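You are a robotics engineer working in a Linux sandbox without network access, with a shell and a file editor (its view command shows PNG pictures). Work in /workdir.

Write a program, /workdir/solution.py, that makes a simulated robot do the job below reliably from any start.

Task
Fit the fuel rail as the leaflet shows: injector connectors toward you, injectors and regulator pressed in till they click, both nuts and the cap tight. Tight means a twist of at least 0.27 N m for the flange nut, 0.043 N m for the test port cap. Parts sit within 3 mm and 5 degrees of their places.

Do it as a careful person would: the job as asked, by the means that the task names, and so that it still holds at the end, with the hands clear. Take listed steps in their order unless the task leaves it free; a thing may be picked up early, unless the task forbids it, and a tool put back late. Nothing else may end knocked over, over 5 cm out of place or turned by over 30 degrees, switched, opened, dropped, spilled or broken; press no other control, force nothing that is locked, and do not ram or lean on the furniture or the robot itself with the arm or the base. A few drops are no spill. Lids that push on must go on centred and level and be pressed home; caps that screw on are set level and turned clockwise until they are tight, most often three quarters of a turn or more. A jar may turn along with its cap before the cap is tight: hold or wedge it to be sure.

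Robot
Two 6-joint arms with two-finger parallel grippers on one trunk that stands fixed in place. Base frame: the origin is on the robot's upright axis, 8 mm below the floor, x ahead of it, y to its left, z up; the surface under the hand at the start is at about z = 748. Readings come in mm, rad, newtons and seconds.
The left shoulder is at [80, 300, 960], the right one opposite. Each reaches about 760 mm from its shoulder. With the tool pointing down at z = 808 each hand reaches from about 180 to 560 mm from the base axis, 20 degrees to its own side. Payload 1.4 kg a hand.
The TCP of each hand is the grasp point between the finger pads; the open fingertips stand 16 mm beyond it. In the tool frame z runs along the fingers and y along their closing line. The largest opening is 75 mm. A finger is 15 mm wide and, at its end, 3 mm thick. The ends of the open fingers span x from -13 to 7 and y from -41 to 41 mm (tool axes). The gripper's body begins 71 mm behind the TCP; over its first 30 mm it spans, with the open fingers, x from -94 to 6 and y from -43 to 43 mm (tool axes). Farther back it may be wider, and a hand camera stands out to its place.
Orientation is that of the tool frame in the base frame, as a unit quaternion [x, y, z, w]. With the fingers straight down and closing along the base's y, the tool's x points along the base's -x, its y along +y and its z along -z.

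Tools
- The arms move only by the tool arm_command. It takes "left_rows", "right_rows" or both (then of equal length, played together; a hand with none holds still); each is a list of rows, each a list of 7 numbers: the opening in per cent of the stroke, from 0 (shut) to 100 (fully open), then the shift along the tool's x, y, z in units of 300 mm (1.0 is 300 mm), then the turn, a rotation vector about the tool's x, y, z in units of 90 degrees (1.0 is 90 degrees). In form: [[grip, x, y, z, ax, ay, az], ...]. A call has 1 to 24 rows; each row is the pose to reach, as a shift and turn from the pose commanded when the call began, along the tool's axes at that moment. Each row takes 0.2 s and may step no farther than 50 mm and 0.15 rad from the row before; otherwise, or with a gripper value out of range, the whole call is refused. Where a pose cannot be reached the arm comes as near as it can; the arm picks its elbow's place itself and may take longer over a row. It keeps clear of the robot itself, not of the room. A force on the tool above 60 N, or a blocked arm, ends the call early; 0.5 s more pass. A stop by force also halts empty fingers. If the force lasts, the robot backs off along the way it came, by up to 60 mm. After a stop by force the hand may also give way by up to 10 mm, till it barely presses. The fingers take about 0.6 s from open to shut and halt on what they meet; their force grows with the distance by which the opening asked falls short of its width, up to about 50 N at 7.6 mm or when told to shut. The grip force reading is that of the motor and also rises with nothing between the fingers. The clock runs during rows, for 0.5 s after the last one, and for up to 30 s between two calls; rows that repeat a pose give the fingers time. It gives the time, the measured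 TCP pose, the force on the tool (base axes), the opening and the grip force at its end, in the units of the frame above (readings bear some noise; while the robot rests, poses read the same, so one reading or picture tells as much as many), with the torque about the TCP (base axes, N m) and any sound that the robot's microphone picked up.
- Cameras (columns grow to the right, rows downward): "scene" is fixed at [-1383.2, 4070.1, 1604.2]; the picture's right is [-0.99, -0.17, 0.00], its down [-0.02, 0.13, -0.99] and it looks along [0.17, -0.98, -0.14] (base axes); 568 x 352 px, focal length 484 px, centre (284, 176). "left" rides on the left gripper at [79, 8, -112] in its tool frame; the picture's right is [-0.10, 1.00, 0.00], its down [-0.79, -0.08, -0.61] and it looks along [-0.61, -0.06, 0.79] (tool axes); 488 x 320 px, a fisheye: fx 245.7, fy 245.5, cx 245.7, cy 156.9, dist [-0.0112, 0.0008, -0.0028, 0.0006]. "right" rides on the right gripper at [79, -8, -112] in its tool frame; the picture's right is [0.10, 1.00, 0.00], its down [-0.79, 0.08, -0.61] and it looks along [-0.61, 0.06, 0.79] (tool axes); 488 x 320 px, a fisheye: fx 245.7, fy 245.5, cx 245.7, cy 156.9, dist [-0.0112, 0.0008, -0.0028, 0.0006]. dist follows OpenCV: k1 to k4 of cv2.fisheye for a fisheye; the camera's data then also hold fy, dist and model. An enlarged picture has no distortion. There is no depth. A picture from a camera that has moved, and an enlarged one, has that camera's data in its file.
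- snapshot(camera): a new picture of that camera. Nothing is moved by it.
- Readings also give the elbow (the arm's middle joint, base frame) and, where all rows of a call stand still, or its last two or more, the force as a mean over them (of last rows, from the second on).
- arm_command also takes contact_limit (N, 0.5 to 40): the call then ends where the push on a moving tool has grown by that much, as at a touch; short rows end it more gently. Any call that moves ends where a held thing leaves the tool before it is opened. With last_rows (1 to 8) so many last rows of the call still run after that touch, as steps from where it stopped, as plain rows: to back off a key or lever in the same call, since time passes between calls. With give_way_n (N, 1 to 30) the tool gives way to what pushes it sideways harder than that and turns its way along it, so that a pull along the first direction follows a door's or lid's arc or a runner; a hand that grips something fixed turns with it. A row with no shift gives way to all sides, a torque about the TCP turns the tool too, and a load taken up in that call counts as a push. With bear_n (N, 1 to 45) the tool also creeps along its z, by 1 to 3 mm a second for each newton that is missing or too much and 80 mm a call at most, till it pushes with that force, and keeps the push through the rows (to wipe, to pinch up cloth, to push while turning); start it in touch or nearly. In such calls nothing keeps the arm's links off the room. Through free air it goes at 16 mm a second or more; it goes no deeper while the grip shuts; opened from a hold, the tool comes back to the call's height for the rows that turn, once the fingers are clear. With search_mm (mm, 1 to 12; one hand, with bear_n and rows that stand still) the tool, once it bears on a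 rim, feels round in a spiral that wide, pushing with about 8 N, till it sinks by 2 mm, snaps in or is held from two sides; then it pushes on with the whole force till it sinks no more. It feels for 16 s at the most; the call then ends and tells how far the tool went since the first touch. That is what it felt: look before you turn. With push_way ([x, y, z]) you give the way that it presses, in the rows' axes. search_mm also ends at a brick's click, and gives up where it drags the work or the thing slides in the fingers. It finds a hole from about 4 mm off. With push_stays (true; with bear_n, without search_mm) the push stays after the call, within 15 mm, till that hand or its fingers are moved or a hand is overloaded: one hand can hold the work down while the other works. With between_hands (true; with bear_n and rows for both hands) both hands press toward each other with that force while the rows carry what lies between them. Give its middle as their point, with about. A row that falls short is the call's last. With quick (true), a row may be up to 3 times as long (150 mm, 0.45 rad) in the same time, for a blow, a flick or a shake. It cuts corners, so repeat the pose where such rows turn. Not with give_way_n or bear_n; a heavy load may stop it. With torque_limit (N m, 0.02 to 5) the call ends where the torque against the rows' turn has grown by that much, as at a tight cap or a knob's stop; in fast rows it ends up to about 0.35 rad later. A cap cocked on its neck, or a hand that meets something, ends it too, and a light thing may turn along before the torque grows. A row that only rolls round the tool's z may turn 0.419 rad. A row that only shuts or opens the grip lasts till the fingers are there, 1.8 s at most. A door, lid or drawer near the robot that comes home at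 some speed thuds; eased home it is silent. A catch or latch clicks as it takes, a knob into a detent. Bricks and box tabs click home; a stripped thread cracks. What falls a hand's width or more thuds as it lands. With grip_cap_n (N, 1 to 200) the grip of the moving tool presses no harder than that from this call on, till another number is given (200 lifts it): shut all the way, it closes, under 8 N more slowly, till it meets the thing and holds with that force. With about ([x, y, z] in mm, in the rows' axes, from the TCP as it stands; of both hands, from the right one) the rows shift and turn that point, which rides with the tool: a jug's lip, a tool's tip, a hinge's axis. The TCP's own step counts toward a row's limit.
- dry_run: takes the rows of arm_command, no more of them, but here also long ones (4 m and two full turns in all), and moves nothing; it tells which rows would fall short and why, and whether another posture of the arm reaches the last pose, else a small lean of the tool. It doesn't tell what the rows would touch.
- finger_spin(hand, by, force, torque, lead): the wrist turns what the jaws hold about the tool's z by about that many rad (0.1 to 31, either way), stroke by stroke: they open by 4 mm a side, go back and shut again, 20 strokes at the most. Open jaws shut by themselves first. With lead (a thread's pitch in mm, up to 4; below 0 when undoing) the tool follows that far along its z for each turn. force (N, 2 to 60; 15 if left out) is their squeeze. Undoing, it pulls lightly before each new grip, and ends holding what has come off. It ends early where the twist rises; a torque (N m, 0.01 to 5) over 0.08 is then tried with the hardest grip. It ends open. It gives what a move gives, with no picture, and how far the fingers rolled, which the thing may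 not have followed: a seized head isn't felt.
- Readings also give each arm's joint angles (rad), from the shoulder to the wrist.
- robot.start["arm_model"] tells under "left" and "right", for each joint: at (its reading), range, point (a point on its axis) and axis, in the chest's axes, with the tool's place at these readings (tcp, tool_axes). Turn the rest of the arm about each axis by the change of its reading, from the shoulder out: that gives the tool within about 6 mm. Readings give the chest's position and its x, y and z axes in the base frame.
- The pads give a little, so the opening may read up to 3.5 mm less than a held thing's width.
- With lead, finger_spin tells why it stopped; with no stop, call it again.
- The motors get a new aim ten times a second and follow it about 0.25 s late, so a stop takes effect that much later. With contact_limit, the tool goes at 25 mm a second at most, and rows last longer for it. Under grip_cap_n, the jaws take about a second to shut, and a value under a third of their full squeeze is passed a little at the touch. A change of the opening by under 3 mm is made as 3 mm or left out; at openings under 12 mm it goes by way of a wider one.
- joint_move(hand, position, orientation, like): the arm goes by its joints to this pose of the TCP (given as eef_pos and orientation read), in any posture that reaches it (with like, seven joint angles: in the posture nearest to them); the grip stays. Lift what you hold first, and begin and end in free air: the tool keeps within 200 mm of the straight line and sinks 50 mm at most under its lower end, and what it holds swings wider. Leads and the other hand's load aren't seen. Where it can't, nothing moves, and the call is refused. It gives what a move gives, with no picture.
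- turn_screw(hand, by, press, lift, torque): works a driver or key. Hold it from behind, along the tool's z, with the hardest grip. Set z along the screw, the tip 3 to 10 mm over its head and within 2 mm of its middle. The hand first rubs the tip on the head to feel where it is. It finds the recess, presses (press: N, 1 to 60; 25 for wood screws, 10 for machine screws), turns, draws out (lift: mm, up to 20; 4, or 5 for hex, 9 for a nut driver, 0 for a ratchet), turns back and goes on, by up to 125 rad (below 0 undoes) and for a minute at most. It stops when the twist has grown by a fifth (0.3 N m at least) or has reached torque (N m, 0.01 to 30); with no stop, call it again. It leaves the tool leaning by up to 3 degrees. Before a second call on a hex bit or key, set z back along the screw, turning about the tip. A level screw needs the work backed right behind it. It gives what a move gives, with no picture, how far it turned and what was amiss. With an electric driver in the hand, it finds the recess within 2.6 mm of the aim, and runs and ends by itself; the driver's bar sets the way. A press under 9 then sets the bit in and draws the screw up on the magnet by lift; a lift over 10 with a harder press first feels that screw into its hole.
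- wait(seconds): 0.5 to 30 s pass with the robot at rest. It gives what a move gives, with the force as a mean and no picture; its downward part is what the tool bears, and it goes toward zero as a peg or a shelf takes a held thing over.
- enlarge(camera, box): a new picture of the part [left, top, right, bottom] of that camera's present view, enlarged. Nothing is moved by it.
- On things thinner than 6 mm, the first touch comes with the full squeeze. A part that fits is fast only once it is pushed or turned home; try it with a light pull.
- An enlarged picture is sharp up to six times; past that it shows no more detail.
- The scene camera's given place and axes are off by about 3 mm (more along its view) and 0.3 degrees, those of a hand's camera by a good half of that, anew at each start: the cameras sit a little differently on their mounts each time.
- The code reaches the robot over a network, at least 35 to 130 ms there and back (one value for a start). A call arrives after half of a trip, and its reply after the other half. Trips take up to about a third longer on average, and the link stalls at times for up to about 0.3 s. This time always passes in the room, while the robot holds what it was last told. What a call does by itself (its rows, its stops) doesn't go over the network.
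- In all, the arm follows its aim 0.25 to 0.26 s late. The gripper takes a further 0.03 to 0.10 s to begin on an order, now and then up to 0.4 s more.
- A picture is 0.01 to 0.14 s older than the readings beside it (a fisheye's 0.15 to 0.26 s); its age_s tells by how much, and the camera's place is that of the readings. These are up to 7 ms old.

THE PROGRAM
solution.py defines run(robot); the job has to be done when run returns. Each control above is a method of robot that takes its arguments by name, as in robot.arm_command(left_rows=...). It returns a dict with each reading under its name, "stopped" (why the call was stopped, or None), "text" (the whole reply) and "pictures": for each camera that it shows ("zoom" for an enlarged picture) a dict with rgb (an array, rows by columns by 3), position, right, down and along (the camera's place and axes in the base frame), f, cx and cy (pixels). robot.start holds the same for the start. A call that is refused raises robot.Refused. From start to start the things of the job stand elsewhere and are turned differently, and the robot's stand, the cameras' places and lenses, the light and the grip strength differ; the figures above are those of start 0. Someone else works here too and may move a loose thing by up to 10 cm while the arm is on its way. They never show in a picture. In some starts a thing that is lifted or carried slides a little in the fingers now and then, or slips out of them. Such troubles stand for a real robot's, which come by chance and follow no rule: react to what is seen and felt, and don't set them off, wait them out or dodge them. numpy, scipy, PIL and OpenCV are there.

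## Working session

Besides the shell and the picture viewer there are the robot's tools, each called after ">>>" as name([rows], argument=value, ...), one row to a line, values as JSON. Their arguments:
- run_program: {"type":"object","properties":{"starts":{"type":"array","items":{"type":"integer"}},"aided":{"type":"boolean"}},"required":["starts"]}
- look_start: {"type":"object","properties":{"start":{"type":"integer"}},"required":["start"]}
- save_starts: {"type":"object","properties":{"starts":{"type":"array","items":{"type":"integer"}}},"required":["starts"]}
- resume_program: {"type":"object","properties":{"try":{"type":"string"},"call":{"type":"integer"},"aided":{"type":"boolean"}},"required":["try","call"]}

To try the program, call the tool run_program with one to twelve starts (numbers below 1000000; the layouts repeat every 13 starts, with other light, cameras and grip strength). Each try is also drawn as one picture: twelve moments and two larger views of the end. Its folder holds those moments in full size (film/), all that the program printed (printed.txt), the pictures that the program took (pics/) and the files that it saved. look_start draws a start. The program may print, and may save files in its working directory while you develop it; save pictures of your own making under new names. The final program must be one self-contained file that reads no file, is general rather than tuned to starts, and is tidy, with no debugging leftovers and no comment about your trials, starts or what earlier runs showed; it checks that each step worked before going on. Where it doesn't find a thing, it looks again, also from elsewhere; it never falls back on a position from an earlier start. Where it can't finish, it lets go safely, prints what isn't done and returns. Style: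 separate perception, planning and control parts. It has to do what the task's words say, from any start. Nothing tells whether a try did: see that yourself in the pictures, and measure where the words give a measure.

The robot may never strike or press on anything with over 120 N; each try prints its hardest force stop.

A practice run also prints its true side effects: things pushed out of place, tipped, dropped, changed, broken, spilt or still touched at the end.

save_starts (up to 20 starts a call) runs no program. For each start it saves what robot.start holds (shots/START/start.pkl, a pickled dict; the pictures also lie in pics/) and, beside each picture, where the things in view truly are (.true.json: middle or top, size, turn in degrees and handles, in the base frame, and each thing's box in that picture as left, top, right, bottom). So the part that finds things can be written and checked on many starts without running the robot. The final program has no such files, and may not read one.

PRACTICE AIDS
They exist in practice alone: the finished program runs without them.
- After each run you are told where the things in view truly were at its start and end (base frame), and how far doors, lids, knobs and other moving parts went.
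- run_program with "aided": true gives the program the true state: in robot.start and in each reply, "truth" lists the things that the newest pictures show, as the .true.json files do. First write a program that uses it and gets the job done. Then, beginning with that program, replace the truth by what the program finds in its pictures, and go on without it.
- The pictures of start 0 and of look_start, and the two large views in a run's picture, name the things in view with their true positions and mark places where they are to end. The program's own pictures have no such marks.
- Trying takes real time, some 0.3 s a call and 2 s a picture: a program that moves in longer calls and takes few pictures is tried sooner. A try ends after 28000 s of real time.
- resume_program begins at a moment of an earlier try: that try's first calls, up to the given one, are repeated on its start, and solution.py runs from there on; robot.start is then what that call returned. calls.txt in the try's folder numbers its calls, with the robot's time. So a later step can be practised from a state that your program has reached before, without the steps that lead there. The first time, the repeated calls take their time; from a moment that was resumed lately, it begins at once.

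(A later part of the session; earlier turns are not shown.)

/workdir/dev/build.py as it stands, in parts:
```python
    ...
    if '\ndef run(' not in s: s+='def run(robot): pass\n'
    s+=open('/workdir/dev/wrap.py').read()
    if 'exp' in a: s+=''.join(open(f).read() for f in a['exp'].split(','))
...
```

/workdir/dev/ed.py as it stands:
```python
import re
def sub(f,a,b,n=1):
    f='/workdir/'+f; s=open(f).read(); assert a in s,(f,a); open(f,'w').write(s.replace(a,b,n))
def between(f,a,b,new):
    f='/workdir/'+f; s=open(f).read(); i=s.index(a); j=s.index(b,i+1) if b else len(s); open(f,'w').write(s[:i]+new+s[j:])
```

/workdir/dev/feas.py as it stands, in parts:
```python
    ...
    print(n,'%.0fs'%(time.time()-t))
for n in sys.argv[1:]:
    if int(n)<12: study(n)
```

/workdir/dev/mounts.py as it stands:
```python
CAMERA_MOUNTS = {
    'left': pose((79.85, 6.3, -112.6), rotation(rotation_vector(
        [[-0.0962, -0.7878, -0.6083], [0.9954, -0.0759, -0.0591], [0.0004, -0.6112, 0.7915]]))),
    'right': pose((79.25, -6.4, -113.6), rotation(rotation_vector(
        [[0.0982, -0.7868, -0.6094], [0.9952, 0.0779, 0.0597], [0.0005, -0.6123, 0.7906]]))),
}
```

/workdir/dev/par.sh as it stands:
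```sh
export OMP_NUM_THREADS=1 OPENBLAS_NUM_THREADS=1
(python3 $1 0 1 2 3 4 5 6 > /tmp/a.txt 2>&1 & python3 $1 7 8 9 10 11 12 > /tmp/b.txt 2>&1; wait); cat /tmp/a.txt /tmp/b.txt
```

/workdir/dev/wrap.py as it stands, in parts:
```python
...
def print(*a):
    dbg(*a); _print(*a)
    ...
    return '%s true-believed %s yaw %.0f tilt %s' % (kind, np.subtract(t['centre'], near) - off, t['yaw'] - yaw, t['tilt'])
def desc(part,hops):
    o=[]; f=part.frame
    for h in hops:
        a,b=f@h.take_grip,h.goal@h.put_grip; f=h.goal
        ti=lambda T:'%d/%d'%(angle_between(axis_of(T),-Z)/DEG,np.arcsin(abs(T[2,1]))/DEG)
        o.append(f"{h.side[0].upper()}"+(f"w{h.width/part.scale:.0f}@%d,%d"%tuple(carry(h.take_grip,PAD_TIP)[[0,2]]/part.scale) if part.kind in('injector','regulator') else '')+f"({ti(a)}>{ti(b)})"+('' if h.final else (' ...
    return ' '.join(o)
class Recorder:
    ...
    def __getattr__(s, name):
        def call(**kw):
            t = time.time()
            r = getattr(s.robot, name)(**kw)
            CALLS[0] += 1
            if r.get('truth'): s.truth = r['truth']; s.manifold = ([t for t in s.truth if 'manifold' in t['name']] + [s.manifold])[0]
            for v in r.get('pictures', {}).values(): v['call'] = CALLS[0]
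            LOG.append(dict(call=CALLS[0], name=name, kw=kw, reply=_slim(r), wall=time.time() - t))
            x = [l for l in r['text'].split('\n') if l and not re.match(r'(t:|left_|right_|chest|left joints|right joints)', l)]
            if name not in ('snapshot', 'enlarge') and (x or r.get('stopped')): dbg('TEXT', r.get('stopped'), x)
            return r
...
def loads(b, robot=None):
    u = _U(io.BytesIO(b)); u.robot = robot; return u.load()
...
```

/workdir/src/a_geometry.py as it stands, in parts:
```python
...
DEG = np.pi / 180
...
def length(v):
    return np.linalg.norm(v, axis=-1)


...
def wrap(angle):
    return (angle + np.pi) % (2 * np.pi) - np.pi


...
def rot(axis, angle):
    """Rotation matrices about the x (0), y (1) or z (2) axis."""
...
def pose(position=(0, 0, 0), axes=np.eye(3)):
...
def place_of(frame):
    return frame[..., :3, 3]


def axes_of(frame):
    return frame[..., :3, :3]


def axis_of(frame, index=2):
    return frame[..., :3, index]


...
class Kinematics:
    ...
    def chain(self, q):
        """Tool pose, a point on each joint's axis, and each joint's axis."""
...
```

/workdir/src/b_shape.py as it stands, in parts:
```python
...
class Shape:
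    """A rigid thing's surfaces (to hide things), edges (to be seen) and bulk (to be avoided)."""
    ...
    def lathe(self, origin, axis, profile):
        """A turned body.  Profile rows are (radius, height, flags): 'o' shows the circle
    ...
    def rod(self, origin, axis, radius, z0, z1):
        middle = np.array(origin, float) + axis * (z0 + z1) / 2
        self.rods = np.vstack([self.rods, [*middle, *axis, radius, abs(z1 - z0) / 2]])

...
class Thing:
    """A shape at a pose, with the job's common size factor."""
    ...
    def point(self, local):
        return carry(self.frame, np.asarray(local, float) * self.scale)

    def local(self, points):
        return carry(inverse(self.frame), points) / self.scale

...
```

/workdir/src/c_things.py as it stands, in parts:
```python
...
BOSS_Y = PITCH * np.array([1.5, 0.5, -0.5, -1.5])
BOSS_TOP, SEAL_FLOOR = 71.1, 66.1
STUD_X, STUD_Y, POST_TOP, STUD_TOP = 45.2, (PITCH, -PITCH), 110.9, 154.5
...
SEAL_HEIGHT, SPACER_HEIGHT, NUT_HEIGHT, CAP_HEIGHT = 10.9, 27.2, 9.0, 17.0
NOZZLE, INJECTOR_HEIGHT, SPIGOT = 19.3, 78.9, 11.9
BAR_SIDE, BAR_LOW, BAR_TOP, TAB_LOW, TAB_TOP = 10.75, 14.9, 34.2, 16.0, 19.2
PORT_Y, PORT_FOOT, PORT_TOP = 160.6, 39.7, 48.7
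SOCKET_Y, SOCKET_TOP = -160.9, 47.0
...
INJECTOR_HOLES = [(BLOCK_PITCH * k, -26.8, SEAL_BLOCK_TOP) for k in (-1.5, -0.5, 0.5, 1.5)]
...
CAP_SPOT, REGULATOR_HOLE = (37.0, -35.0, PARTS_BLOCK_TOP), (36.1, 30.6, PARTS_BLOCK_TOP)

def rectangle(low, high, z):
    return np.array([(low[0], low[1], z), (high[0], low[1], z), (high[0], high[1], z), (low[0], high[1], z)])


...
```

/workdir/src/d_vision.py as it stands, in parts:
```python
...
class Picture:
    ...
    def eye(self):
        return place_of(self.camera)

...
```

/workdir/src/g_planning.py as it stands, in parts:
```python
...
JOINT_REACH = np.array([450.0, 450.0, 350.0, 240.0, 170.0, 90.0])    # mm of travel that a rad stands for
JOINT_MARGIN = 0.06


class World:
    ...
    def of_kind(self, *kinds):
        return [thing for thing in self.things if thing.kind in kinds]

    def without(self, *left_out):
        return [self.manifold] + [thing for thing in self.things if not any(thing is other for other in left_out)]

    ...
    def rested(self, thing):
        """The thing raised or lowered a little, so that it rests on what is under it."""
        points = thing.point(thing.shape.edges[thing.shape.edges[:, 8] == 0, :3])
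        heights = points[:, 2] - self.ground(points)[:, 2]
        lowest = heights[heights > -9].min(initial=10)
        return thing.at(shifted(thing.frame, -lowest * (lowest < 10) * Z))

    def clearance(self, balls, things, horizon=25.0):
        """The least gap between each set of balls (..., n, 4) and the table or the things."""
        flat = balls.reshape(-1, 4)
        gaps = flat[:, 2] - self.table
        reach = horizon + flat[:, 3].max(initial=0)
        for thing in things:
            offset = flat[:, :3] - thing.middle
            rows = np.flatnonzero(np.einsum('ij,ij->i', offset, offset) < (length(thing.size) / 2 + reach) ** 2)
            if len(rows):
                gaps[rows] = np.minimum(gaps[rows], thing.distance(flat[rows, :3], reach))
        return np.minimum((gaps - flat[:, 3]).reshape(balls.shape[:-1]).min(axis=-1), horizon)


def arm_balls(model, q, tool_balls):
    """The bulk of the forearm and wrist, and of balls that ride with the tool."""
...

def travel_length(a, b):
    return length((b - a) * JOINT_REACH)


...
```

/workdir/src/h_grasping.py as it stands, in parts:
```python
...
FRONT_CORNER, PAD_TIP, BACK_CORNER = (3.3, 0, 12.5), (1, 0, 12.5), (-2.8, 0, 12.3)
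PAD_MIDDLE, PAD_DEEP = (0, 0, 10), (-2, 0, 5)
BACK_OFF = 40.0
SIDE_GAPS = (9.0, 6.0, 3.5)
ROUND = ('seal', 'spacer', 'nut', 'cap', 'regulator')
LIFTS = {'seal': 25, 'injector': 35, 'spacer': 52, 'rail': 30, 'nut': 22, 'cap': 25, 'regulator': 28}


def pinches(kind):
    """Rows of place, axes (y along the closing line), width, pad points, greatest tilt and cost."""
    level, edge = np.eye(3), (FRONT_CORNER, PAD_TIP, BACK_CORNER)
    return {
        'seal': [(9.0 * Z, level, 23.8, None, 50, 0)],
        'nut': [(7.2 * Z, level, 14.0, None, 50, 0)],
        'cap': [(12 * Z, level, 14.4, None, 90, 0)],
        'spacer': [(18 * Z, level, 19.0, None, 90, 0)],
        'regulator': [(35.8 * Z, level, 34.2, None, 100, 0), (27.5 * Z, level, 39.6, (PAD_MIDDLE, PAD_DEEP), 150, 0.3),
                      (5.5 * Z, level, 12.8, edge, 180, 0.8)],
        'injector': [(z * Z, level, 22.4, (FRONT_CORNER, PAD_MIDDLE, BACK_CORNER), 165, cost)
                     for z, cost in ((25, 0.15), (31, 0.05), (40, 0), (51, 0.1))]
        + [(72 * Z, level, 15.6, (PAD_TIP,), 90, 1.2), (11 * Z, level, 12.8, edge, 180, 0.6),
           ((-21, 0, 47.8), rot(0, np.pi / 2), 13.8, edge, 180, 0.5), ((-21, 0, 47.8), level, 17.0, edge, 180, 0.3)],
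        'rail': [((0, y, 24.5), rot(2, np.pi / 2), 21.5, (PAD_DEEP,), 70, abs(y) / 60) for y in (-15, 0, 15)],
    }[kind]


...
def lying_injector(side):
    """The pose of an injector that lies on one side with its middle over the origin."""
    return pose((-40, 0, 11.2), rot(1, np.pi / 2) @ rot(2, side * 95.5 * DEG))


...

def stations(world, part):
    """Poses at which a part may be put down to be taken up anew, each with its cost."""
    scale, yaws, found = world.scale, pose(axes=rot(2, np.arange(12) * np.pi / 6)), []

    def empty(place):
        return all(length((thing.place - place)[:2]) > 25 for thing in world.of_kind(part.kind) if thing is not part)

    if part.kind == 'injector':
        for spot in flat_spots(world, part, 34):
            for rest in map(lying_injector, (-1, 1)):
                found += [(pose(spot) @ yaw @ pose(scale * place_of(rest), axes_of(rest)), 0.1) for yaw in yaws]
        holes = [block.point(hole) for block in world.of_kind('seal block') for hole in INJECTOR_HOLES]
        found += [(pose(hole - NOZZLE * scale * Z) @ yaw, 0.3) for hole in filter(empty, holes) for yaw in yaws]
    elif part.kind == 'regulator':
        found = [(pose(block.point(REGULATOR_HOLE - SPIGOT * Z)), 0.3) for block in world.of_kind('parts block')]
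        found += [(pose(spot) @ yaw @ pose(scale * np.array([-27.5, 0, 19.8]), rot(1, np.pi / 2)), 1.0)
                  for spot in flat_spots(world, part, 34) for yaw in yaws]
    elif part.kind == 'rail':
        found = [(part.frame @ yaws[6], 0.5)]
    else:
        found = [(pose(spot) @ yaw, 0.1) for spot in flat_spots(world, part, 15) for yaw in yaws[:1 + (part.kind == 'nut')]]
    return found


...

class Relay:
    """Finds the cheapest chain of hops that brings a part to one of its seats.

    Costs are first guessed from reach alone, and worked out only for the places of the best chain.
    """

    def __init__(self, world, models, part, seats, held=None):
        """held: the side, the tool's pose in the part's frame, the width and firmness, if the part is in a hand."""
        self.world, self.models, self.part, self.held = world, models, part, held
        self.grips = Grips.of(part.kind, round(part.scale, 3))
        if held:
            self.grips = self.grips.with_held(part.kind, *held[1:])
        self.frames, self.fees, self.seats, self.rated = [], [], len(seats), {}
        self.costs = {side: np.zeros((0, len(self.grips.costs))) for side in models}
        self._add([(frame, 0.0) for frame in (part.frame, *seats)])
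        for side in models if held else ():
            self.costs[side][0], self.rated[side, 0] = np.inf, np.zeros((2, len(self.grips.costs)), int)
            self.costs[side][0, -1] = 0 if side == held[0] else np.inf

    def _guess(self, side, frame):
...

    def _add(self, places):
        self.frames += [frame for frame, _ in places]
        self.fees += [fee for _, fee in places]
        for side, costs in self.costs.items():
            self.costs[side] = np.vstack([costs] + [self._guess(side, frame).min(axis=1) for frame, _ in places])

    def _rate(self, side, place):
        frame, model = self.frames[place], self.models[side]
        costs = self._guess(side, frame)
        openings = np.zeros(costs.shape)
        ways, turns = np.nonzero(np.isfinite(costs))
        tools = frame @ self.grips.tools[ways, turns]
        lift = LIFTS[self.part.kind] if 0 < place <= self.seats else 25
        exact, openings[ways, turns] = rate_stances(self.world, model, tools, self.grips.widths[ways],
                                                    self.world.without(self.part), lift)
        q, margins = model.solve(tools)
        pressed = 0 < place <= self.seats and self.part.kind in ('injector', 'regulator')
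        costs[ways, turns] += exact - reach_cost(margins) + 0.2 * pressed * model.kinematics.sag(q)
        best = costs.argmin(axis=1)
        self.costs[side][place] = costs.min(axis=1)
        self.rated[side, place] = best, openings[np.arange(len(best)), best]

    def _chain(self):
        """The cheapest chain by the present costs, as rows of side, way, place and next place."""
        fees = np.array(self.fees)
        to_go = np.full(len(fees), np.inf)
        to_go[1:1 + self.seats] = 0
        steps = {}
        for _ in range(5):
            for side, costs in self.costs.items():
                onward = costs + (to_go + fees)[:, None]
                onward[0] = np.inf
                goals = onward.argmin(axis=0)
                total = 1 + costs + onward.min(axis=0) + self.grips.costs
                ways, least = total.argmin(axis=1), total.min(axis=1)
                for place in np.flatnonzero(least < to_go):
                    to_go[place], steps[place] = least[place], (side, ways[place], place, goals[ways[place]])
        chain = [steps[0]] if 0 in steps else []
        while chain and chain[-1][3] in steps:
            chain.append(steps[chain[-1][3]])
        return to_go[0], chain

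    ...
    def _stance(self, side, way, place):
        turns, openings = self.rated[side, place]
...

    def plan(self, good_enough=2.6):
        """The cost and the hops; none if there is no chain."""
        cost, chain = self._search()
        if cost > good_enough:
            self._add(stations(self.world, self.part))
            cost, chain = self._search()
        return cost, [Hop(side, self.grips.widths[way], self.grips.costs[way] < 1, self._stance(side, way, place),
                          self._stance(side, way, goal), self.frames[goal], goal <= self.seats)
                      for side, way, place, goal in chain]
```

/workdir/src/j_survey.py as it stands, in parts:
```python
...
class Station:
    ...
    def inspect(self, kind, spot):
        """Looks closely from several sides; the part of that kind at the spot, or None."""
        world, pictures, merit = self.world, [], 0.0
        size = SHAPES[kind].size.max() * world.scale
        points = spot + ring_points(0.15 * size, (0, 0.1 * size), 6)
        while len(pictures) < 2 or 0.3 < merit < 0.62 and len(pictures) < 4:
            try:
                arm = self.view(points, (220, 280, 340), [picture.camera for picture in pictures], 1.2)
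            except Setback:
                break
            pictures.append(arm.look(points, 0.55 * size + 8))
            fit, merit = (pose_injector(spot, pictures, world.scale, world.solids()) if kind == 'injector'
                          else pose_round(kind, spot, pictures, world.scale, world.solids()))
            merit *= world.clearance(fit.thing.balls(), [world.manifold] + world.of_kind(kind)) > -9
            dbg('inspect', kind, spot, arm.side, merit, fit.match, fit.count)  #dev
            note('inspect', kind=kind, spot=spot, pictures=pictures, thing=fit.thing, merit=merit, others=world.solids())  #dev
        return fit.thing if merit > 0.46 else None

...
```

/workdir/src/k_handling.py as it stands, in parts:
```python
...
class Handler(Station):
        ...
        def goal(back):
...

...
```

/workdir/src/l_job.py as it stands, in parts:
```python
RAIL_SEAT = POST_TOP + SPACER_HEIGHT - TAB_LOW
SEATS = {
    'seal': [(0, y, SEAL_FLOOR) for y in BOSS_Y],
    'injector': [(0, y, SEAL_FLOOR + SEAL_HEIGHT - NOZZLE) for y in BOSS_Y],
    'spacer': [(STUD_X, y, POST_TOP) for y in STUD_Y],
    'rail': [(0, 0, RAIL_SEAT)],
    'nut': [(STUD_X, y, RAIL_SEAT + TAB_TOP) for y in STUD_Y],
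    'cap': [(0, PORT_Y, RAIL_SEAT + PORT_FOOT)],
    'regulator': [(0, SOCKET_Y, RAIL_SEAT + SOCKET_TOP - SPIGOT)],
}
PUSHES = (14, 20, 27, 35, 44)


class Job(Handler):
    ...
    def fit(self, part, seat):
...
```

View /workdir/pics/o1.png

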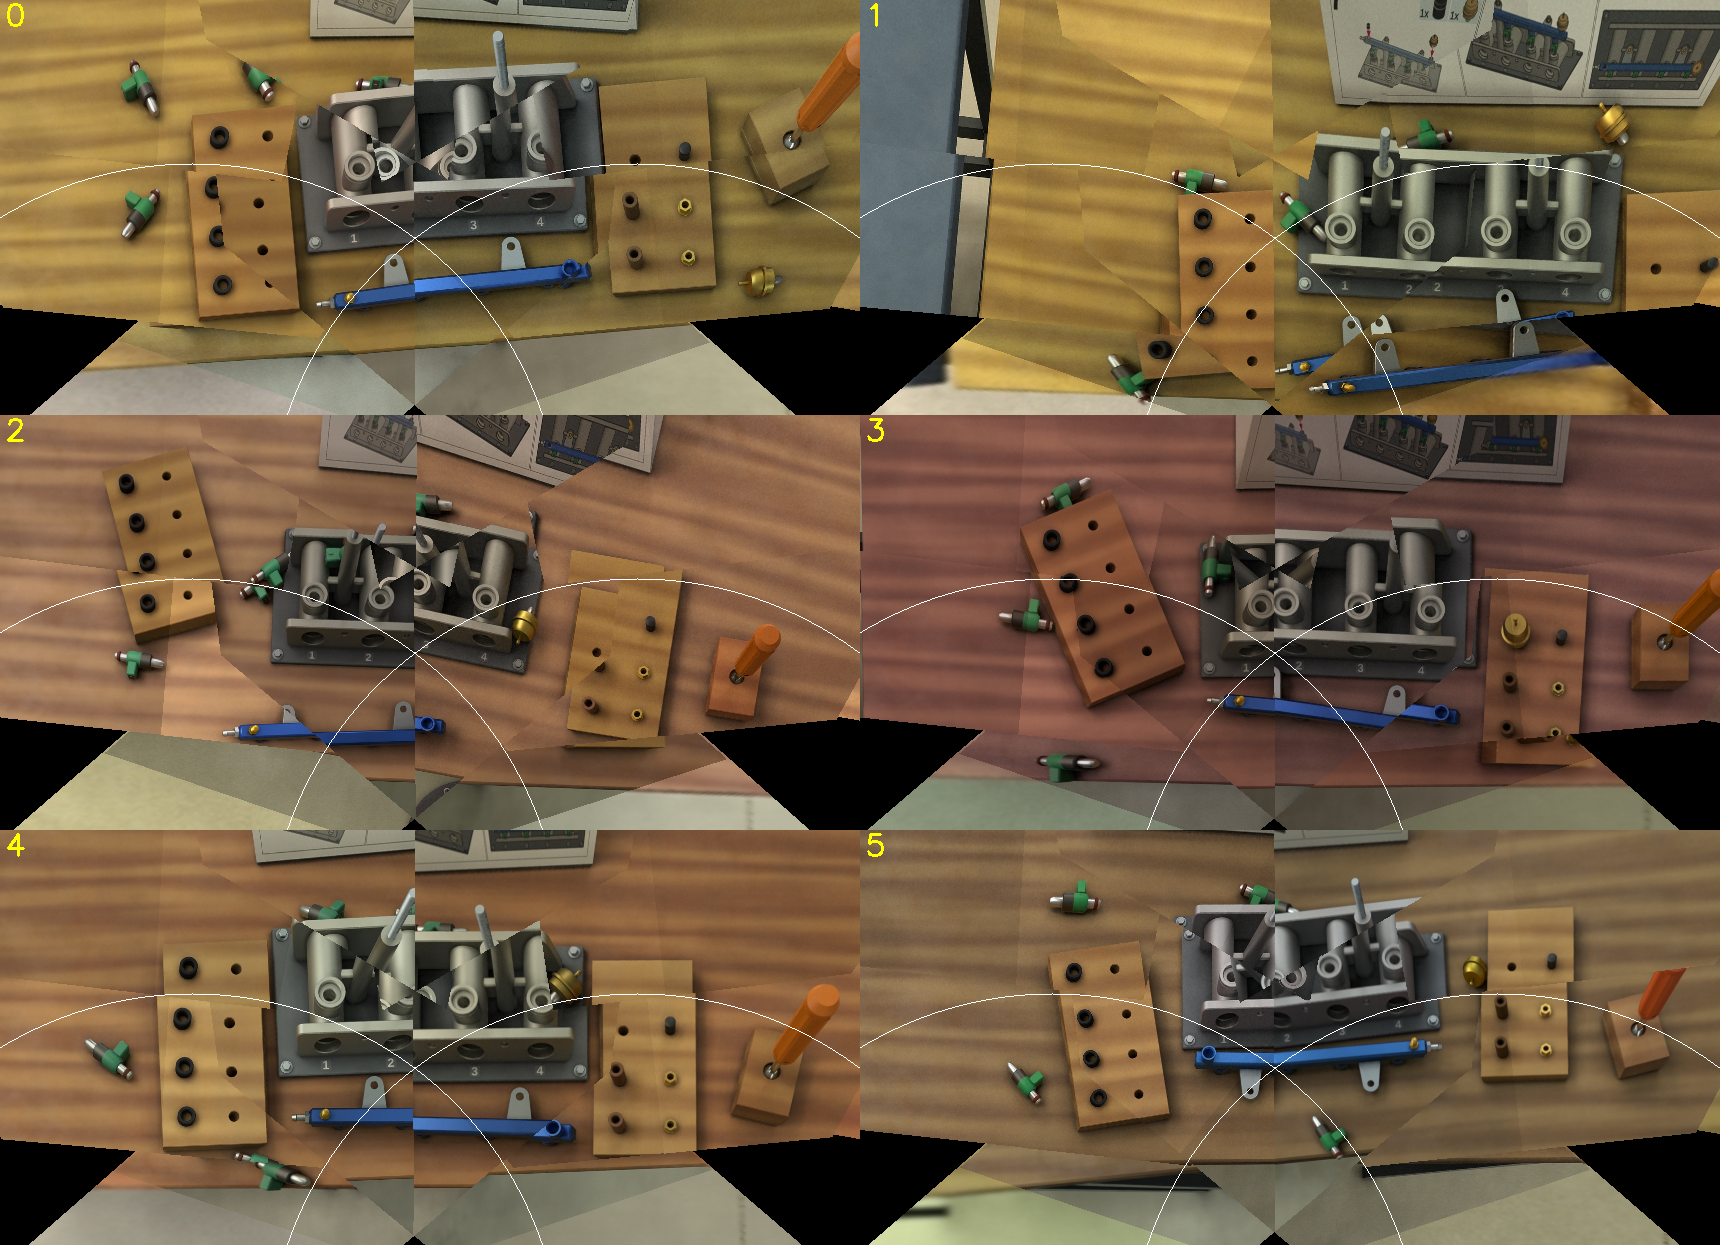

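```bash
cd /workdir && cat dev/x1.py && cat > /tmp/e.py <<'EOF'
exec(open('/workdir/dev/ed.py').read())
# body plate
sub('src/g_planning.py','''        gaps = flat[:, 2] - self.table
''','''        gaps = np.minimum(flat[:, 2] - self.table, length(np.maximum(flat[:, ::2] - TRUNK_EDGE, 0)))
''')
sub('src/g_planning.py','''JOINT_MARGIN = 0.06
''','''JOINT_MARGIN = 0.06
TRUNK_EDGE = np.array([160.0, 882.0])    # x and z of the front edge of the plate that the arms stand on
''')
sub('src/g_planning.py','and the table or the things','and the table, the trunk or the things')
sub('src/g_planning.py','''def travel_length(a, b):''','''def arm_as_thing(model, q, tool_balls, margin):
    """One arm as an obstacle to the other."""
    shoulder, elbow = model.kinematics.chain(q)[1][1:3]
    shape = Shape()
    for *centre, radius in np.vstack([np.linspace([*shoulder, 55], [*elbow, 55], 4), arm_balls(model, q, tool_balls)]):
        shape.rod(centre, Z, radius + margin, -radius - margin, radius + margin)
        shape.lathe(centre, Z, [(0, -radius, ''), (radius, -radius / 2, ''), (radius, radius / 2, ''), (0, radius, '')])
    return Thing('arm', shape, np.eye(4))


def travel_length(a, b):''')
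sub('dev/wrap.py',"r'(t:|left_|right_|chest|left joints|right joints)'","r'(t:|left_|right_|chest|left joints|right joints|stops so far)'")
# grasping: berths
sub('src/h_grasping.py',"""        'rail': [((0, y, 24.5), rot(2, np.pi / 2), 21.5, (PAD_DEEP,), 70, abs(y) / 60) for y in (-15, 0, 15)],
""","""        'rail': [((0, y, 24.5), rot(1, lean * DEG) @ rot(2, np.pi / 2), width, (pad,), 70, abs(y) / 60 + abs(lean) / 150)
                 for y in (-15, 0, 15) for lean, width, pad in ((0, 21.5, PAD_DEEP), (45, 24.3, PAD_MIDDLE),
                                                                (-45, 24.3, PAD_MIDDLE))],
""")
sub('src/h_grasping.py',"""LIFTS = {'seal': 25, 'injector': 35, 'spacer': 52, 'rail': 30, 'nut': 22, 'cap': 25, 'regulator': 28}
""","")
sub('src/h_grasping.py',"BACK_OFF = 40.0","BACK_OFF, HOVER = 40.0, 14.0")
between('src/h_grasping.py','def stations(world, part):','class Relay:','''class Berth:
    """A pose at which a part may be set down, at a fee; it goes by depth into or onto its host."""

    def __init__(self, frame, fee=0.0, host=None, depth=0.0):
        self.frame, self.fee, self.host, self.depth = frame, fee, host, depth

    @property
    def mouth(self):
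        return place_of(self.frame) + self.depth * Z

    def holds(self, part):
        """Whether the part is in this berth, however far it is turned or pushed home."""
        offset = part.place - place_of(self.frame)
        return self.depth > 0 and length(offset[:2]) < 5 and -5 < offset[2] < self.depth and axis_of(part.frame)[2] > 0.94


def stations(world, part, seat):
    """Berths at which a part may be put down to be taken up anew."""
    scale, yaws = world.scale, pose(axes=rot(2, np.arange(12) * np.pi / 6))

    def lying(rests, fee):
        return [Berth(pose(spot) @ yaw @ pose(scale * place_of(rest), axes_of(rest)), fee)
                for spot in flat_spots(world, part, 34) for rest in rests for yaw in yaws]

    def empty(place):
        return all(length((thing.place - place)[:2]) > 25 for thing in world.of_kind(part.kind) if thing is not part)

    if part.kind == 'injector':
        holes = [(block, block.point(hole - NOZZLE * Z), 0.9) for block in world.of_kind('seal block')
                 for hole in INJECTOR_HOLES]
        holes += [(world.manifold, place, 0.4 if length(place - place_of(seat.frame)) > 5 else -0.4)
                  for place in world.manifold.point(SEATS['injector'])]
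        return lying([lying_injector(side) for side in (-1, 1)], 0.1) + [
            Berth(pose(place) @ yaw, fee, host, seat.depth) for host, place, fee in holes if empty(place) for yaw in yaws]
    if part.kind == 'regulator':
        return lying([pose((-27.5, 0, 19.8), rot(1, np.pi / 2))], 1.0) + [
            Berth(pose(block.point(REGULATOR_HOLE - SPIGOT * Z)), 0.3, block, seat.depth)
            for block in world.of_kind('parts block')]
    if part.kind == 'rail':
        return [Berth(part.frame @ yaws[6], 0.5)]
    return [Berth(pose(spot) @ yaw, 0.1) for spot in flat_spots(world, part, 15) for yaw in yaws[:1 + (part.kind == 'nut')]]


class Hop:
    """One arm takes a part up in one grip and sets it down at a berth."""

    def __init__(self, side, width, firm, take, put, berth):
        self.side, self.width, self.firm, self.berth = side, width, firm, berth
        (self.take_grip, self.take_opening), (self.put_grip, self.put_opening) = take, put


''')
sub('src/h_grasping.py','that brings a part to one of its seats','that brings a part to its seat')
sub('src/h_grasping.py','part, seats, held=None','part, seat, held=None')
sub('src/h_grasping.py','''        self.frames, self.fees, self.seats, self.rated = [], [], len(seats), {}
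''','''        self.berths, self.rated = [], {}
''')
sub('src/h_grasping.py','self._add([(frame, 0.0) for frame in (part.frame, *seats)])','self._add([Berth(part.frame, depth=10), seat])')
between('src/h_grasping.py','    def _add(self, places):','        costs = self._guess(side, frame)\n','''    def _add(self, berths):
        self.berths += berths
        for side, costs in self.costs.items():
            self.costs[side] = np.vstack([costs] + [self._guess(side, berth.frame).min(axis=1) for berth in berths])

    def _rate(self, side, place):
        frame, model = self.berths[place].frame, self.models[side]
''')
sub('src/h_grasping.py','''        lift = LIFTS[self.part.kind] if 0 < place <= self.seats else 25
''','')
sub('src/h_grasping.py','self.world.without(self.part), lift)','self.world.without(self.part), self.berths[place].depth + HOVER)')
sub('src/h_grasping.py','pressed = 0 < place <= self.seats and','pressed = place == 1 and')
sub('src/h_grasping.py','fees = np.array(self.fees)','fees = np.array([berth.fee for berth in self.berths])')
sub('src/h_grasping.py','to_go[1:1 + self.seats] = 0','to_go[1] = 0')
sub('src/h_grasping.py','stations(self.world, self.part))','stations(self.world, self.part, self.berths[1]))')
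sub('src/h_grasping.py','self._stance(side, way, goal), self.frames[goal], goal <= self.seats)','self._stance(side, way, goal), self.berths[goal])')
sub('src/h_grasping.py','good_enough=2.6','good_enough=2.2')
sub('src/c_things.py','''

def rectangle(''','''RAIL_SEAT = POST_TOP + SPACER_HEIGHT - TAB_LOW
SEATS = {
    'seal': [(0, y, SEAL_FLOOR) for y in BOSS_Y],
    'injector': [(0, y, SEAL_FLOOR + SEAL_HEIGHT - NOZZLE) for y in BOSS_Y],
    'spacer': [(STUD_X, y, POST_TOP) for y in STUD_Y],
    'rail': [(0, 0, RAIL_SEAT)],
    'nut': [(STUD_X, y, RAIL_SEAT + TAB_TOP) for y in STUD_Y],
    'cap': [(0, PORT_Y, RAIL_SEAT + PORT_FOOT)],
    'regulator': [(0, SOCKET_Y, RAIL_SEAT + SOCKET_TOP - SPIGOT)],
}


def rectangle(''')
sub('dev/wrap.py',"a,b=f@h.take_grip,h.goal@h.put_grip; f=h.goal","a,b=f@h.take_grip,h.berth.frame@h.put_grip; f=h.berth.frame")
sub('dev/wrap.py',"('' if h.final else ('up' if h.goal[2,2]>.9 else 'ly')+'%d,%d'%tuple(h.goal[:2,3]))","('' if h is hops[-1] else 'boss' if h.berth.fee<0 else ('up' if f[2,2]>.9 else 'ly')+'%d,%d'%tuple(f[:2,3]))")
between('dev/feas.py','def desc(','for n in sys.argv','''DEPTH={'seal':5,'injector':NOZZLE,'spacer':STUD_TOP-POST_TOP,'rail':16.4,'nut':13.2,'cap':9,'regulator':SPIGOT}
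def study(n):
    S=loads(open(f'/workdir/dev/world{n}.pkl','rb').read()); W=S.world; M=W.manifold; models={k:a.model for k,a in S.arms.items()}; t=time.time()
    far=lambda b:-min(length((b.mouth-m.kinematics.base)[:2]) for m in models.values())
    for kind in SEATS:
        seats=[Berth(pose(M.point(p),axes_of(M.frame)),0,M,DEPTH[kind]*M.scale) for p in SEATS[kind]]
        parts=sorted(W.of_kind(kind),key=lambda p:p.place[0]); out=[]
        for seat,part in zip(sorted(seats,key=far),parts):
            if kind in os.environ.get('K',kind):
                c,h=Relay(W,models,part,seat).plan()
                if c>1.8: out.append(f'{c:.1f} '+desc(part,h)+('' if h else str(M.local(part.middle).astype(int))))
            part.frame=seat.frame
        if out: print(n,kind,' | '.join(out))
    print(n,'%.0fs'%(time.time()-t))
''')
EOF
python3 /tmp/e.py && sh dev/par.sh dev/feas.py
```

```text
def experiment(robot, job):
    S = Station(robot)
    for arm in S.arms.values(): arm.travel([S.parking(arm)])
    for arm in S.arms.values(): S.calibrate(arm)
    checkpoint(S, 'calibrated')
    S.survey(); S.park()
    checkpoint(S, 'surveyed')
0 seal inf [-129  327   30] | 4.2 L(0/0>0/0)up428,84 R(15/0>15/0)up452,-336 R(0/0>0/0) | 2.0 L(0/0>0/0) | 4.1 L(14/0>15/0)up428,84 R(15/0>15/0)up452,-336 R(0/0>0/0)
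0 injector 5.4 Lw22@0,21(5/5>5/5)ly436,238 Rw22@0,29(45/9>44/0)up530,-189 Rw22@0,37(29/0>29/0) | inf [154 426   4] | inf [142  93  10] | inf [168 258   5]
0 rail 1.8 R(30/0>29/0)
0 regulator 1.9 Rw34@0,37(20/0>70/0)
0 9s
1 seal inf [-152  368   31] | inf [-88 376  31] | inf [-25 384  31] | inf [ 38 392  30]
1 injector 4.4 Lw22@0,32(15/3>15/5)ly339,2 Lw22@0,28(31/9>59/0)boss Rw22@0,48(15/0>15/0) | 4.4 Lw16@0,71(11/6>80/0)boss Rw22@0,48(15/0>15/0) | 4.5 Lw22@0,28(28/3>30/5)ly454,47 Rw22@0,29(49/24>44/0)boss Rw22@-1,37(0/0>0/0) | 5.7 Rw16@0,71(15/8>80/0)boss Rw22@1,37(0/0>0/0)boss Rw22@-1,37(0/0>0/0)
1 regulator 4.6 Rw40@1,29(33/15>29/0)ly272,-170 Rw34@1,37(30/0>59/0)
1 39s
2 seal inf [ -9 402  28] | inf [ 51 422  27] | inf [112 442  27] | inf [173 462  27]
2 injector 4.8 Lw16@0,71(10/3>80/0)boss Lw22@0,36(29/0>29/0) | 4.6 Lw16@0,71(63/6>59/0)boss Rw22@1,37(45/0>45/0) | 4.5 Lw22@0,28(36/9>59/0)boss Lw22@0,36(29/0>29/0)boss Lw22@0,36(15/0>15/0) | inf [146 -40  11]
2 regulator 4.8 Rw40@2,29(33/29>14/0)ly368,-191 Rw34@1,38(30/0>59/0)
2 12s
3 seal inf [-58 342  29] | inf [  1 367  28] | inf [ 60 391  28] | inf [119 416  28]
3 injector 3.8 Lw16@0,72(20/1>70/0)boss Lw22@0,37(29/0>29/0) | 4.3 Lw22@0,28(30/4>59/0)boss Rw22@0,37(29/0>29/0)boss Lw22@0,37(15/0>15/0) | 4.6 Lw16@0,72(41/12>49/0)boss Rw22@0,48(15/0>15/0) | inf [195 390   5]
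3 12s
4 seal inf [-129  326   32] | inf [-65 326  32] | 1.8 L(0/0>0/0) | 2.9 L(9/0>9/0)up332,0 R(0/0>0/0)
4 injector 4.4 Lw22@0,28(30/3>59/0)boss Lw22@0,37(29/0>29/0) | 4.9 Lw22@0,28(5/5>5/5)ly450,259 Rw16@0,71(50/5>39/0) | inf [150 135   8] | inf [182  -1   8]
4 rail inf [-110   -5   22]
4 nut 2.5 R(0/0>0/0)up380,0 L(35/0>35/0)
4 regulator inf [  58 -189   24]
4 11s
5 seal inf [-155  335   30] | inf [-92 345  30] | inf [-29 355  30] | inf [ 34 365  30]
5 injector 4.4 Lw16@0,71(11/6>80/0)boss Lw22@1,37(45/0>45/0) | 5.2 Lw16@0,71(40/9>49/0)up559,85 Lw22@1,48(45/0>45/0) | inf [164 363   6] | inf [152  64   6]
5 rail inf [-120   -5   21]
5 nut 2.4 R(49/0>50/0)
5 regulator inf [  48 -253   13]
5 9s
6 seal inf [-129  364   28] | inf [-65 365  28] | inf [ -1 366  28] | inf [ 62 367  28]
6 injector 4.7 Rw22@0,28(35/3>30/5)ly409,-209 Rw16@0,72(30/5>59/0) | inf [-34 461   4] | 4.0 Lw14@-21,47(21/16>90/90)boss Rw22@0,36(15/0>15/0) | inf [143 292   4]
6 regulator inf [ 168 -122   15]
6 20s
7 seal inf [-135  352   30] | inf [-71 352  30] | inf [ -7 352  29] | inf [ 57 352  29]
7 injector 4.5 Lw14@-21,47(5/0>90/90)boss Lw22@0,37(29/0>29/0) | inf [  6 224   6] | 4.2 Lw16@0,72(20/4>70/0)boss Lw22@0,37(29/0>29/0) | inf [156 198   7]
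7 rail inf [-125   20   23]
7 regulator inf [ 164 -135   16]
7 8s
8 seal inf [-138  363   32] | inf [-74 363  32] | inf [-10 363  31] | inf [ 53 363  31]
8 injector 3.8 Lw16@0,71(20/4>70/0)boss Lw22@0,36(29/0>29/0) | inf [104 232   5] | 5.7 Lw22@0,27(30/4>30/5)ly416,155 Rw16@0,71(50/5>40/0) | inf [152  -1  10]
8 10s
9 seal inf [-118  418   29] | inf [-57 397  29] | inf [  2 375  29] | inf [ 62 353  29]
9 injector 4.2 Lw16@0,72(20/3>70/0)boss Lw22@0,36(29/0>29/0) | 5.5 Lw14@-21,47(4/0>5/0)ly337,366 Rw16@0,72(50/5>39/0) | inf [ 31 230   6] | inf [170 190   4]
9 regulator 2.6 Rw40@2,26(29/1>44/0)
9 16s
10 seal 2.3 L(0/0>0/0) | 2.9 L(0/0>0/0)up404,0 R(0/0>0/0) | 2.9 L(5/0>4/0)up308,48 R(0/0>0/0)
10 injector 4.2 Lw16@0,72(35/34>80/0)boss Lw22@0,37(29/0>29/0) | 4.7 Lw16@0,72(24/22>80/0)boss Rw22@0,37(15/0>15/0) | 3.6 Lw22@0,31(12/7>15/5)ly483,253 Lw22@0,29(45/9>44/0) | inf [151 172   9]
10 regulator 2.6 Rw34@0,38(46/46>90/0)
10 17s
11 seal inf [-156  399   30] | inf [-92 396  30] | inf [-28 393  29] | inf [ 35 390  29]
11 injector 6.5 Lw16@0,72(6/6>5/5)ly410,343 Rw16@0,72(50/5>39/0) | 3.5 Lw22@0,29(49/25>44/0)boss Lw22@0,48(29/0>29/0) | inf [142 385   4] | inf [188 223   5]
11 rail 1.9 L(29/0>29/0)
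11 nut 2.0 R(49/0>49/0)
11 regulator 5.2 Rw40@2,28(28/28>0/0)ly413,-12 Rw34@1,38(30/0>59/0)
11 12s
```

```bash
cd /workdir && cat > /tmp/t.py <<'EOF'
exec(open('/workdir/dev/vt.py').read())
S=loads(open(f'/workdir/dev/world9.pkl','rb').read()); W=S.world; M=W.manifold; models={k:a.model for k,a in S.arms.items()}
print([t.kind for t in W.things], M.place)
part=W.of_kind('seal')[0]
seat=Berth(pose(M.point(SEATS['seal'][0]),axes_of(M.frame)),0,M,5)
R=Relay(W,models,part,seat)
print(R.costs['left'])
R._rate('left',0);R._rate('left',1)
print(R.costs['left'])
EOF
python3 /tmp/t.py
```

```text
['seal block', 'seal', 'seal', 'seal', 'seal', 'parts block', 'spacer', 'spacer', 'nut', 'nut', 'cap', 'rail', 'driver', 'leaflet', 'regulator', 'injector', 'injector', 'injector', 'injector'] [473.03  35.76 739.65]
[[0.23 0.18 0.15 0.11 0.08 0.06 0.04 0.02 0.01 0.   0.   0.   0.01 0.02 0.04 0.06 0.08 0.11 0.14 0.18 0.23]
 [0.23 0.19 0.15 0.11 0.08 0.06 0.04 0.02 0.01 0.   0.   0.   0.01 0.02 0.04 0.06 0.08 0.11 0.15 0.19 0.23]]
[[ inf  inf 0.66 0.15 0.12 0.07 0.04 0.02 0.01 0.   0.   0.   0.01 0.02 0.04 0.06 0.08 0.11 0.15 0.18 0.23]
 [ inf  inf  inf  inf  inf  inf  inf  inf  inf  inf  inf  inf  inf  inf  inf  inf  inf  inf  inf  inf  inf]]
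```

```bash
cd /workdir && cat > /tmp/e.py <<'EOF'
exec(open('/workdir/dev/ed.py').read())
sub('src/h_grasping.py',"""        + [(72 * Z, level, 15.6, (PAD_TIP,), 90, 1.2), (11 * Z, level, 12.8, edge, 180, 0.6),
""","""        + [((-8.65, 0, 47.8), rot(2, np.pi / 2), 39.7, (PAD_MIDDLE, PAD_DEEP), 100, 0.1),
           (72 * Z, level, 15.6, (PAD_TIP,), 90, 2.5), (11 * Z, level, 12.8, edge, 180, 0.6),
""")
sub('src/j_survey.py',"return fit.thing if merit > 0.46 else None","return world.rested(fit.thing) if merit > 0.46 else None")
sub('dev/feas.py',"    far=lambda","    for p in W.of_kind('injector','regulator'): p.frame=W.rested(p).frame\n    far=lambda")
sub('dev/feas.py',"pose(M.point(p),","pose(M.point(p)+2*Z*(kind=='seal'),")
EOF
python3 /tmp/e.py && sh dev/par.sh dev/feas.py
```

```text
0 seal 2.1 L(49/0>50/0)
0 injector 4.7 Lw14@-21,47(24/0>90/90)boss Rw40@-8,45(40/0>40/0) | 5.0 Lw22@0,21(30/4>30/5)ly381,183 Lw40@-8,46(20/5>70/0)boss Rw40@-8,39(19/0>20/0) | inf [142  93  14] | 5.4 Lw22@0,29(38/26>37/24)ly436,238 Rw40@-8,46(50/5>39/0)
0 rail 1.8 R(30/0>29/0)
0 regulator 1.9 Rw34@0,37(20/0>70/0)
0 18s
1 injector 4.5 Lw22@0,32(15/3>15/5)ly353,55 Lw40@-8,45(20/5>70/0)boss Rw40@-8,39(0/0>0/0) | 2.9 Lw40@-8,45(20/6>70/0)boss Rw22@0,48(15/0>15/0) | 4.6 Lw22@0,28(14/3>15/5)ly449,28 Rw40@-8,45(20/5>70/0)boss Rw22@-1,37(0/0>0/0) | 6.2 Rw16@0,71(15/8>80/0)boss Rw40@-8,39(9/0>9/0)
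1 regulator 4.4 Rw40@1,29(33/15>29/0)ly272,-170 Rw34@1,37(30/0>59/0)
1 37s
2 injector 3.3 Lw40@-8,45(20/3>70/0)boss Rw40@-8,38(19/0>19/0) | 3.5 Lw22@2,47(46/7>45/0)boss Lw40@-8,44(29/0>29/0) | 5.0 Lw14@-20,47(20/4>90/90)up496,-109 Lw22@1,37(45/0>45/0) | inf [146 -40  16]
2 regulator 4.5 Rw40@2,29(33/29>14/0)ly368,-191 Rw34@1,38(30/0>59/0)
2 15s
3 injector 2.8 Lw40@-8,45(20/1>70/0)boss Rw40@-8,39(19/0>19/0) | 4.5 Lw22@0,32(4/4>5/5)ly445,147 Lw40@-8,45(20/5>70/0)boss Lw22@0,37(15/0>15/0) | 5.4 Lw16@0,72(41/12>49/0)boss Rw22@0,48(15/0>15/0) | 6.2 Lw13@0,8(34/18>35/20)ly548,178 Lw40@-8,45(20/5>70/0)boss Rw22@0,48(15/0>15/0)
3 19s
4 injector 4.4 Lw22@0,28(30/3>59/0)boss Lw22@0,37(29/0>29/0) | 4.2 Lw14@-20,47(9/0>90/90)boss Rw40@-8,45(29/0>29/0) | inf [150 135  13] | inf [182  -1  10]
4 rail inf [-110   -5   22]
4 nut 2.5 R(0/0>0/0)up380,0 L(35/0>35/0)
4 regulator 5.2 Rw34@0,38(31/29>10/0)ly403,-13 Rw34@1,37(30/0>59/0)
4 15s
5 seal 2.2 L(49/0>50/0)
5 injector 4.9 Lw14@-23,47(23/0>90/90)boss Lw22@1,48(45/0>45/0) | 5.0 Lw14@-20,47(9/0>90/90)boss Rw40@-8,44(29/0>29/0)boss Rw22@0,47(29/0>29/0) | 6.6 Lw13@0,10(25/25>24/24)ly486,204 Rw14@-20,47(50/0>90/90)boss Lw22@0,36(29/0>29/0) | inf [152  64  10]
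5 rail inf [-120   -5   21]
5 nut 2.4 R(49/0>50/0)
5 regulator inf [  48 -253   19]
5 19s
6 seal 1.8 L(49/0>50/0)
6 injector 4.8 Lw14@-21,47(6/5>90/90)up509,-181 Rw40@-8,44(29/0>29/0) | 4.9 Lw14@-21,47(10/0>90/90)boss Lw40@-8,44(40/0>40/0)boss Lw22@0,36(29/0>29/0) | 3.9 Lw14@-21,47(21/16>90/90)boss Rw22@0,36(15/0>15/0) | 6.0 Lw22@0,27(30/4>30/5)ly373,77 Lw14@-21,47(5/0>90/90)boss Rw22@0,47(15/0>15/0)
6 regulator inf [ 168 -122   21]
6 58s
7 injector 4.3 Lw14@-21,47(5/0>90/90)boss Lw22@0,37(29/0>29/0) | 6.4 Lw22@0,27(29/5>30/5)ly492,221 Lw14@-21,47(50/0>90/90)boss Rw22@0,37(29/0>29/0) | 3.2 Lw40@-8,45(29/4>59/0)boss Lw22@0,37(29/0>29/0) | 7.1 Lw16@0,72(42/14>49/0)up384,224 Rw40@-8,40(50/0>50/0)
7 rail inf [-125   20   23]
7 regulator inf [ 164 -135   21]
7 13s
8 seal 2.5 L(19/0>19/0)up416,-12 R(0/0>0/0)
8 injector 3.4 Lw40@-8,45(30/4>59/0)boss Lw22@0,36(29/0>29/0) | 6.4 Lw22@0,27(35/19>35/20)ly385,137 Lw14@-20,47(20/0>90/90)boss Rw22@0,47(15/0>15/0) | 5.4 Lw22@0,27(30/4>30/5)ly380,120 Lw14@-20,47(5/0>90/90)boss Rw22@0,47(15/0>15/0) | inf [152  -1  13]
8 22s
9 injector 3.2 Lw40@-8,45(30/3>59/0)boss Rw40@-8,38(19/0>19/0) | 4.4 Lw14@-21,47(19/0>90/90)boss Rw22@0,47(15/0>15/0) | 7.7 Lw22@0,27(40/20>37/24)ly362,-161 Rw14@-23,47(24/0>90/90)boss Lw22@0,47(15/0>15/0) | 6.3 Lw14@-23,47(25/0>24/0)ly487,300 Lw22@0,29(49/24>44/0)boss Lw22@0,36(15/0>15/0)boss Lw22@0,36(15/0>15/0)
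9 regulator 2.0 Rw40@2,25(44/1>29/0)
9 37s
10 injector 4.4 Lw22@0,32(4/4>5/5)ly392,327 Lw40@-8,45(20/5>70/0)boss Lw22@0,37(29/0>29/0) | 4.4 Lw14@-21,47(52/0>90/90)boss Rw40@-8,39(19/0>19/0) | 2.8 Lw40@-8,47(17/7>70/0) | 6.4 Lw13@0,11(27/27>41/39)ly402,319 Rw40@-8,46(50/5>40/0)
10 regulator 2.6 Rw34@0,38(46/46>90/0)
10 23s
11 injector 7.0 Lw22@0,27(27/23>28/24)ly500,348 Lw40@-8,45(20/5>70/0)boss Rw40@-8,44(29/0>29/0) | 3.9 Lw22@0,29(49/25>44/0)boss Lw22@0,48(29/0>29/0) | 4.2 Lw14@-21,47(33/0>90/90)boss Rw40@-8,38(19/0>19/0) | 5.2 Lw22@0,23(45/11>45/9)ly410,280 Lw40@-8,45(20/5>70/0)
11 rail 1.9 L(29/0>29/0)
11 nut 2.0 R(49/0>49/0)
11 regulator 5.1 Rw40@2,28(28/28>0/0)ly413,-12 Rw34@1,38(30/0>59/0)
11 25s
```

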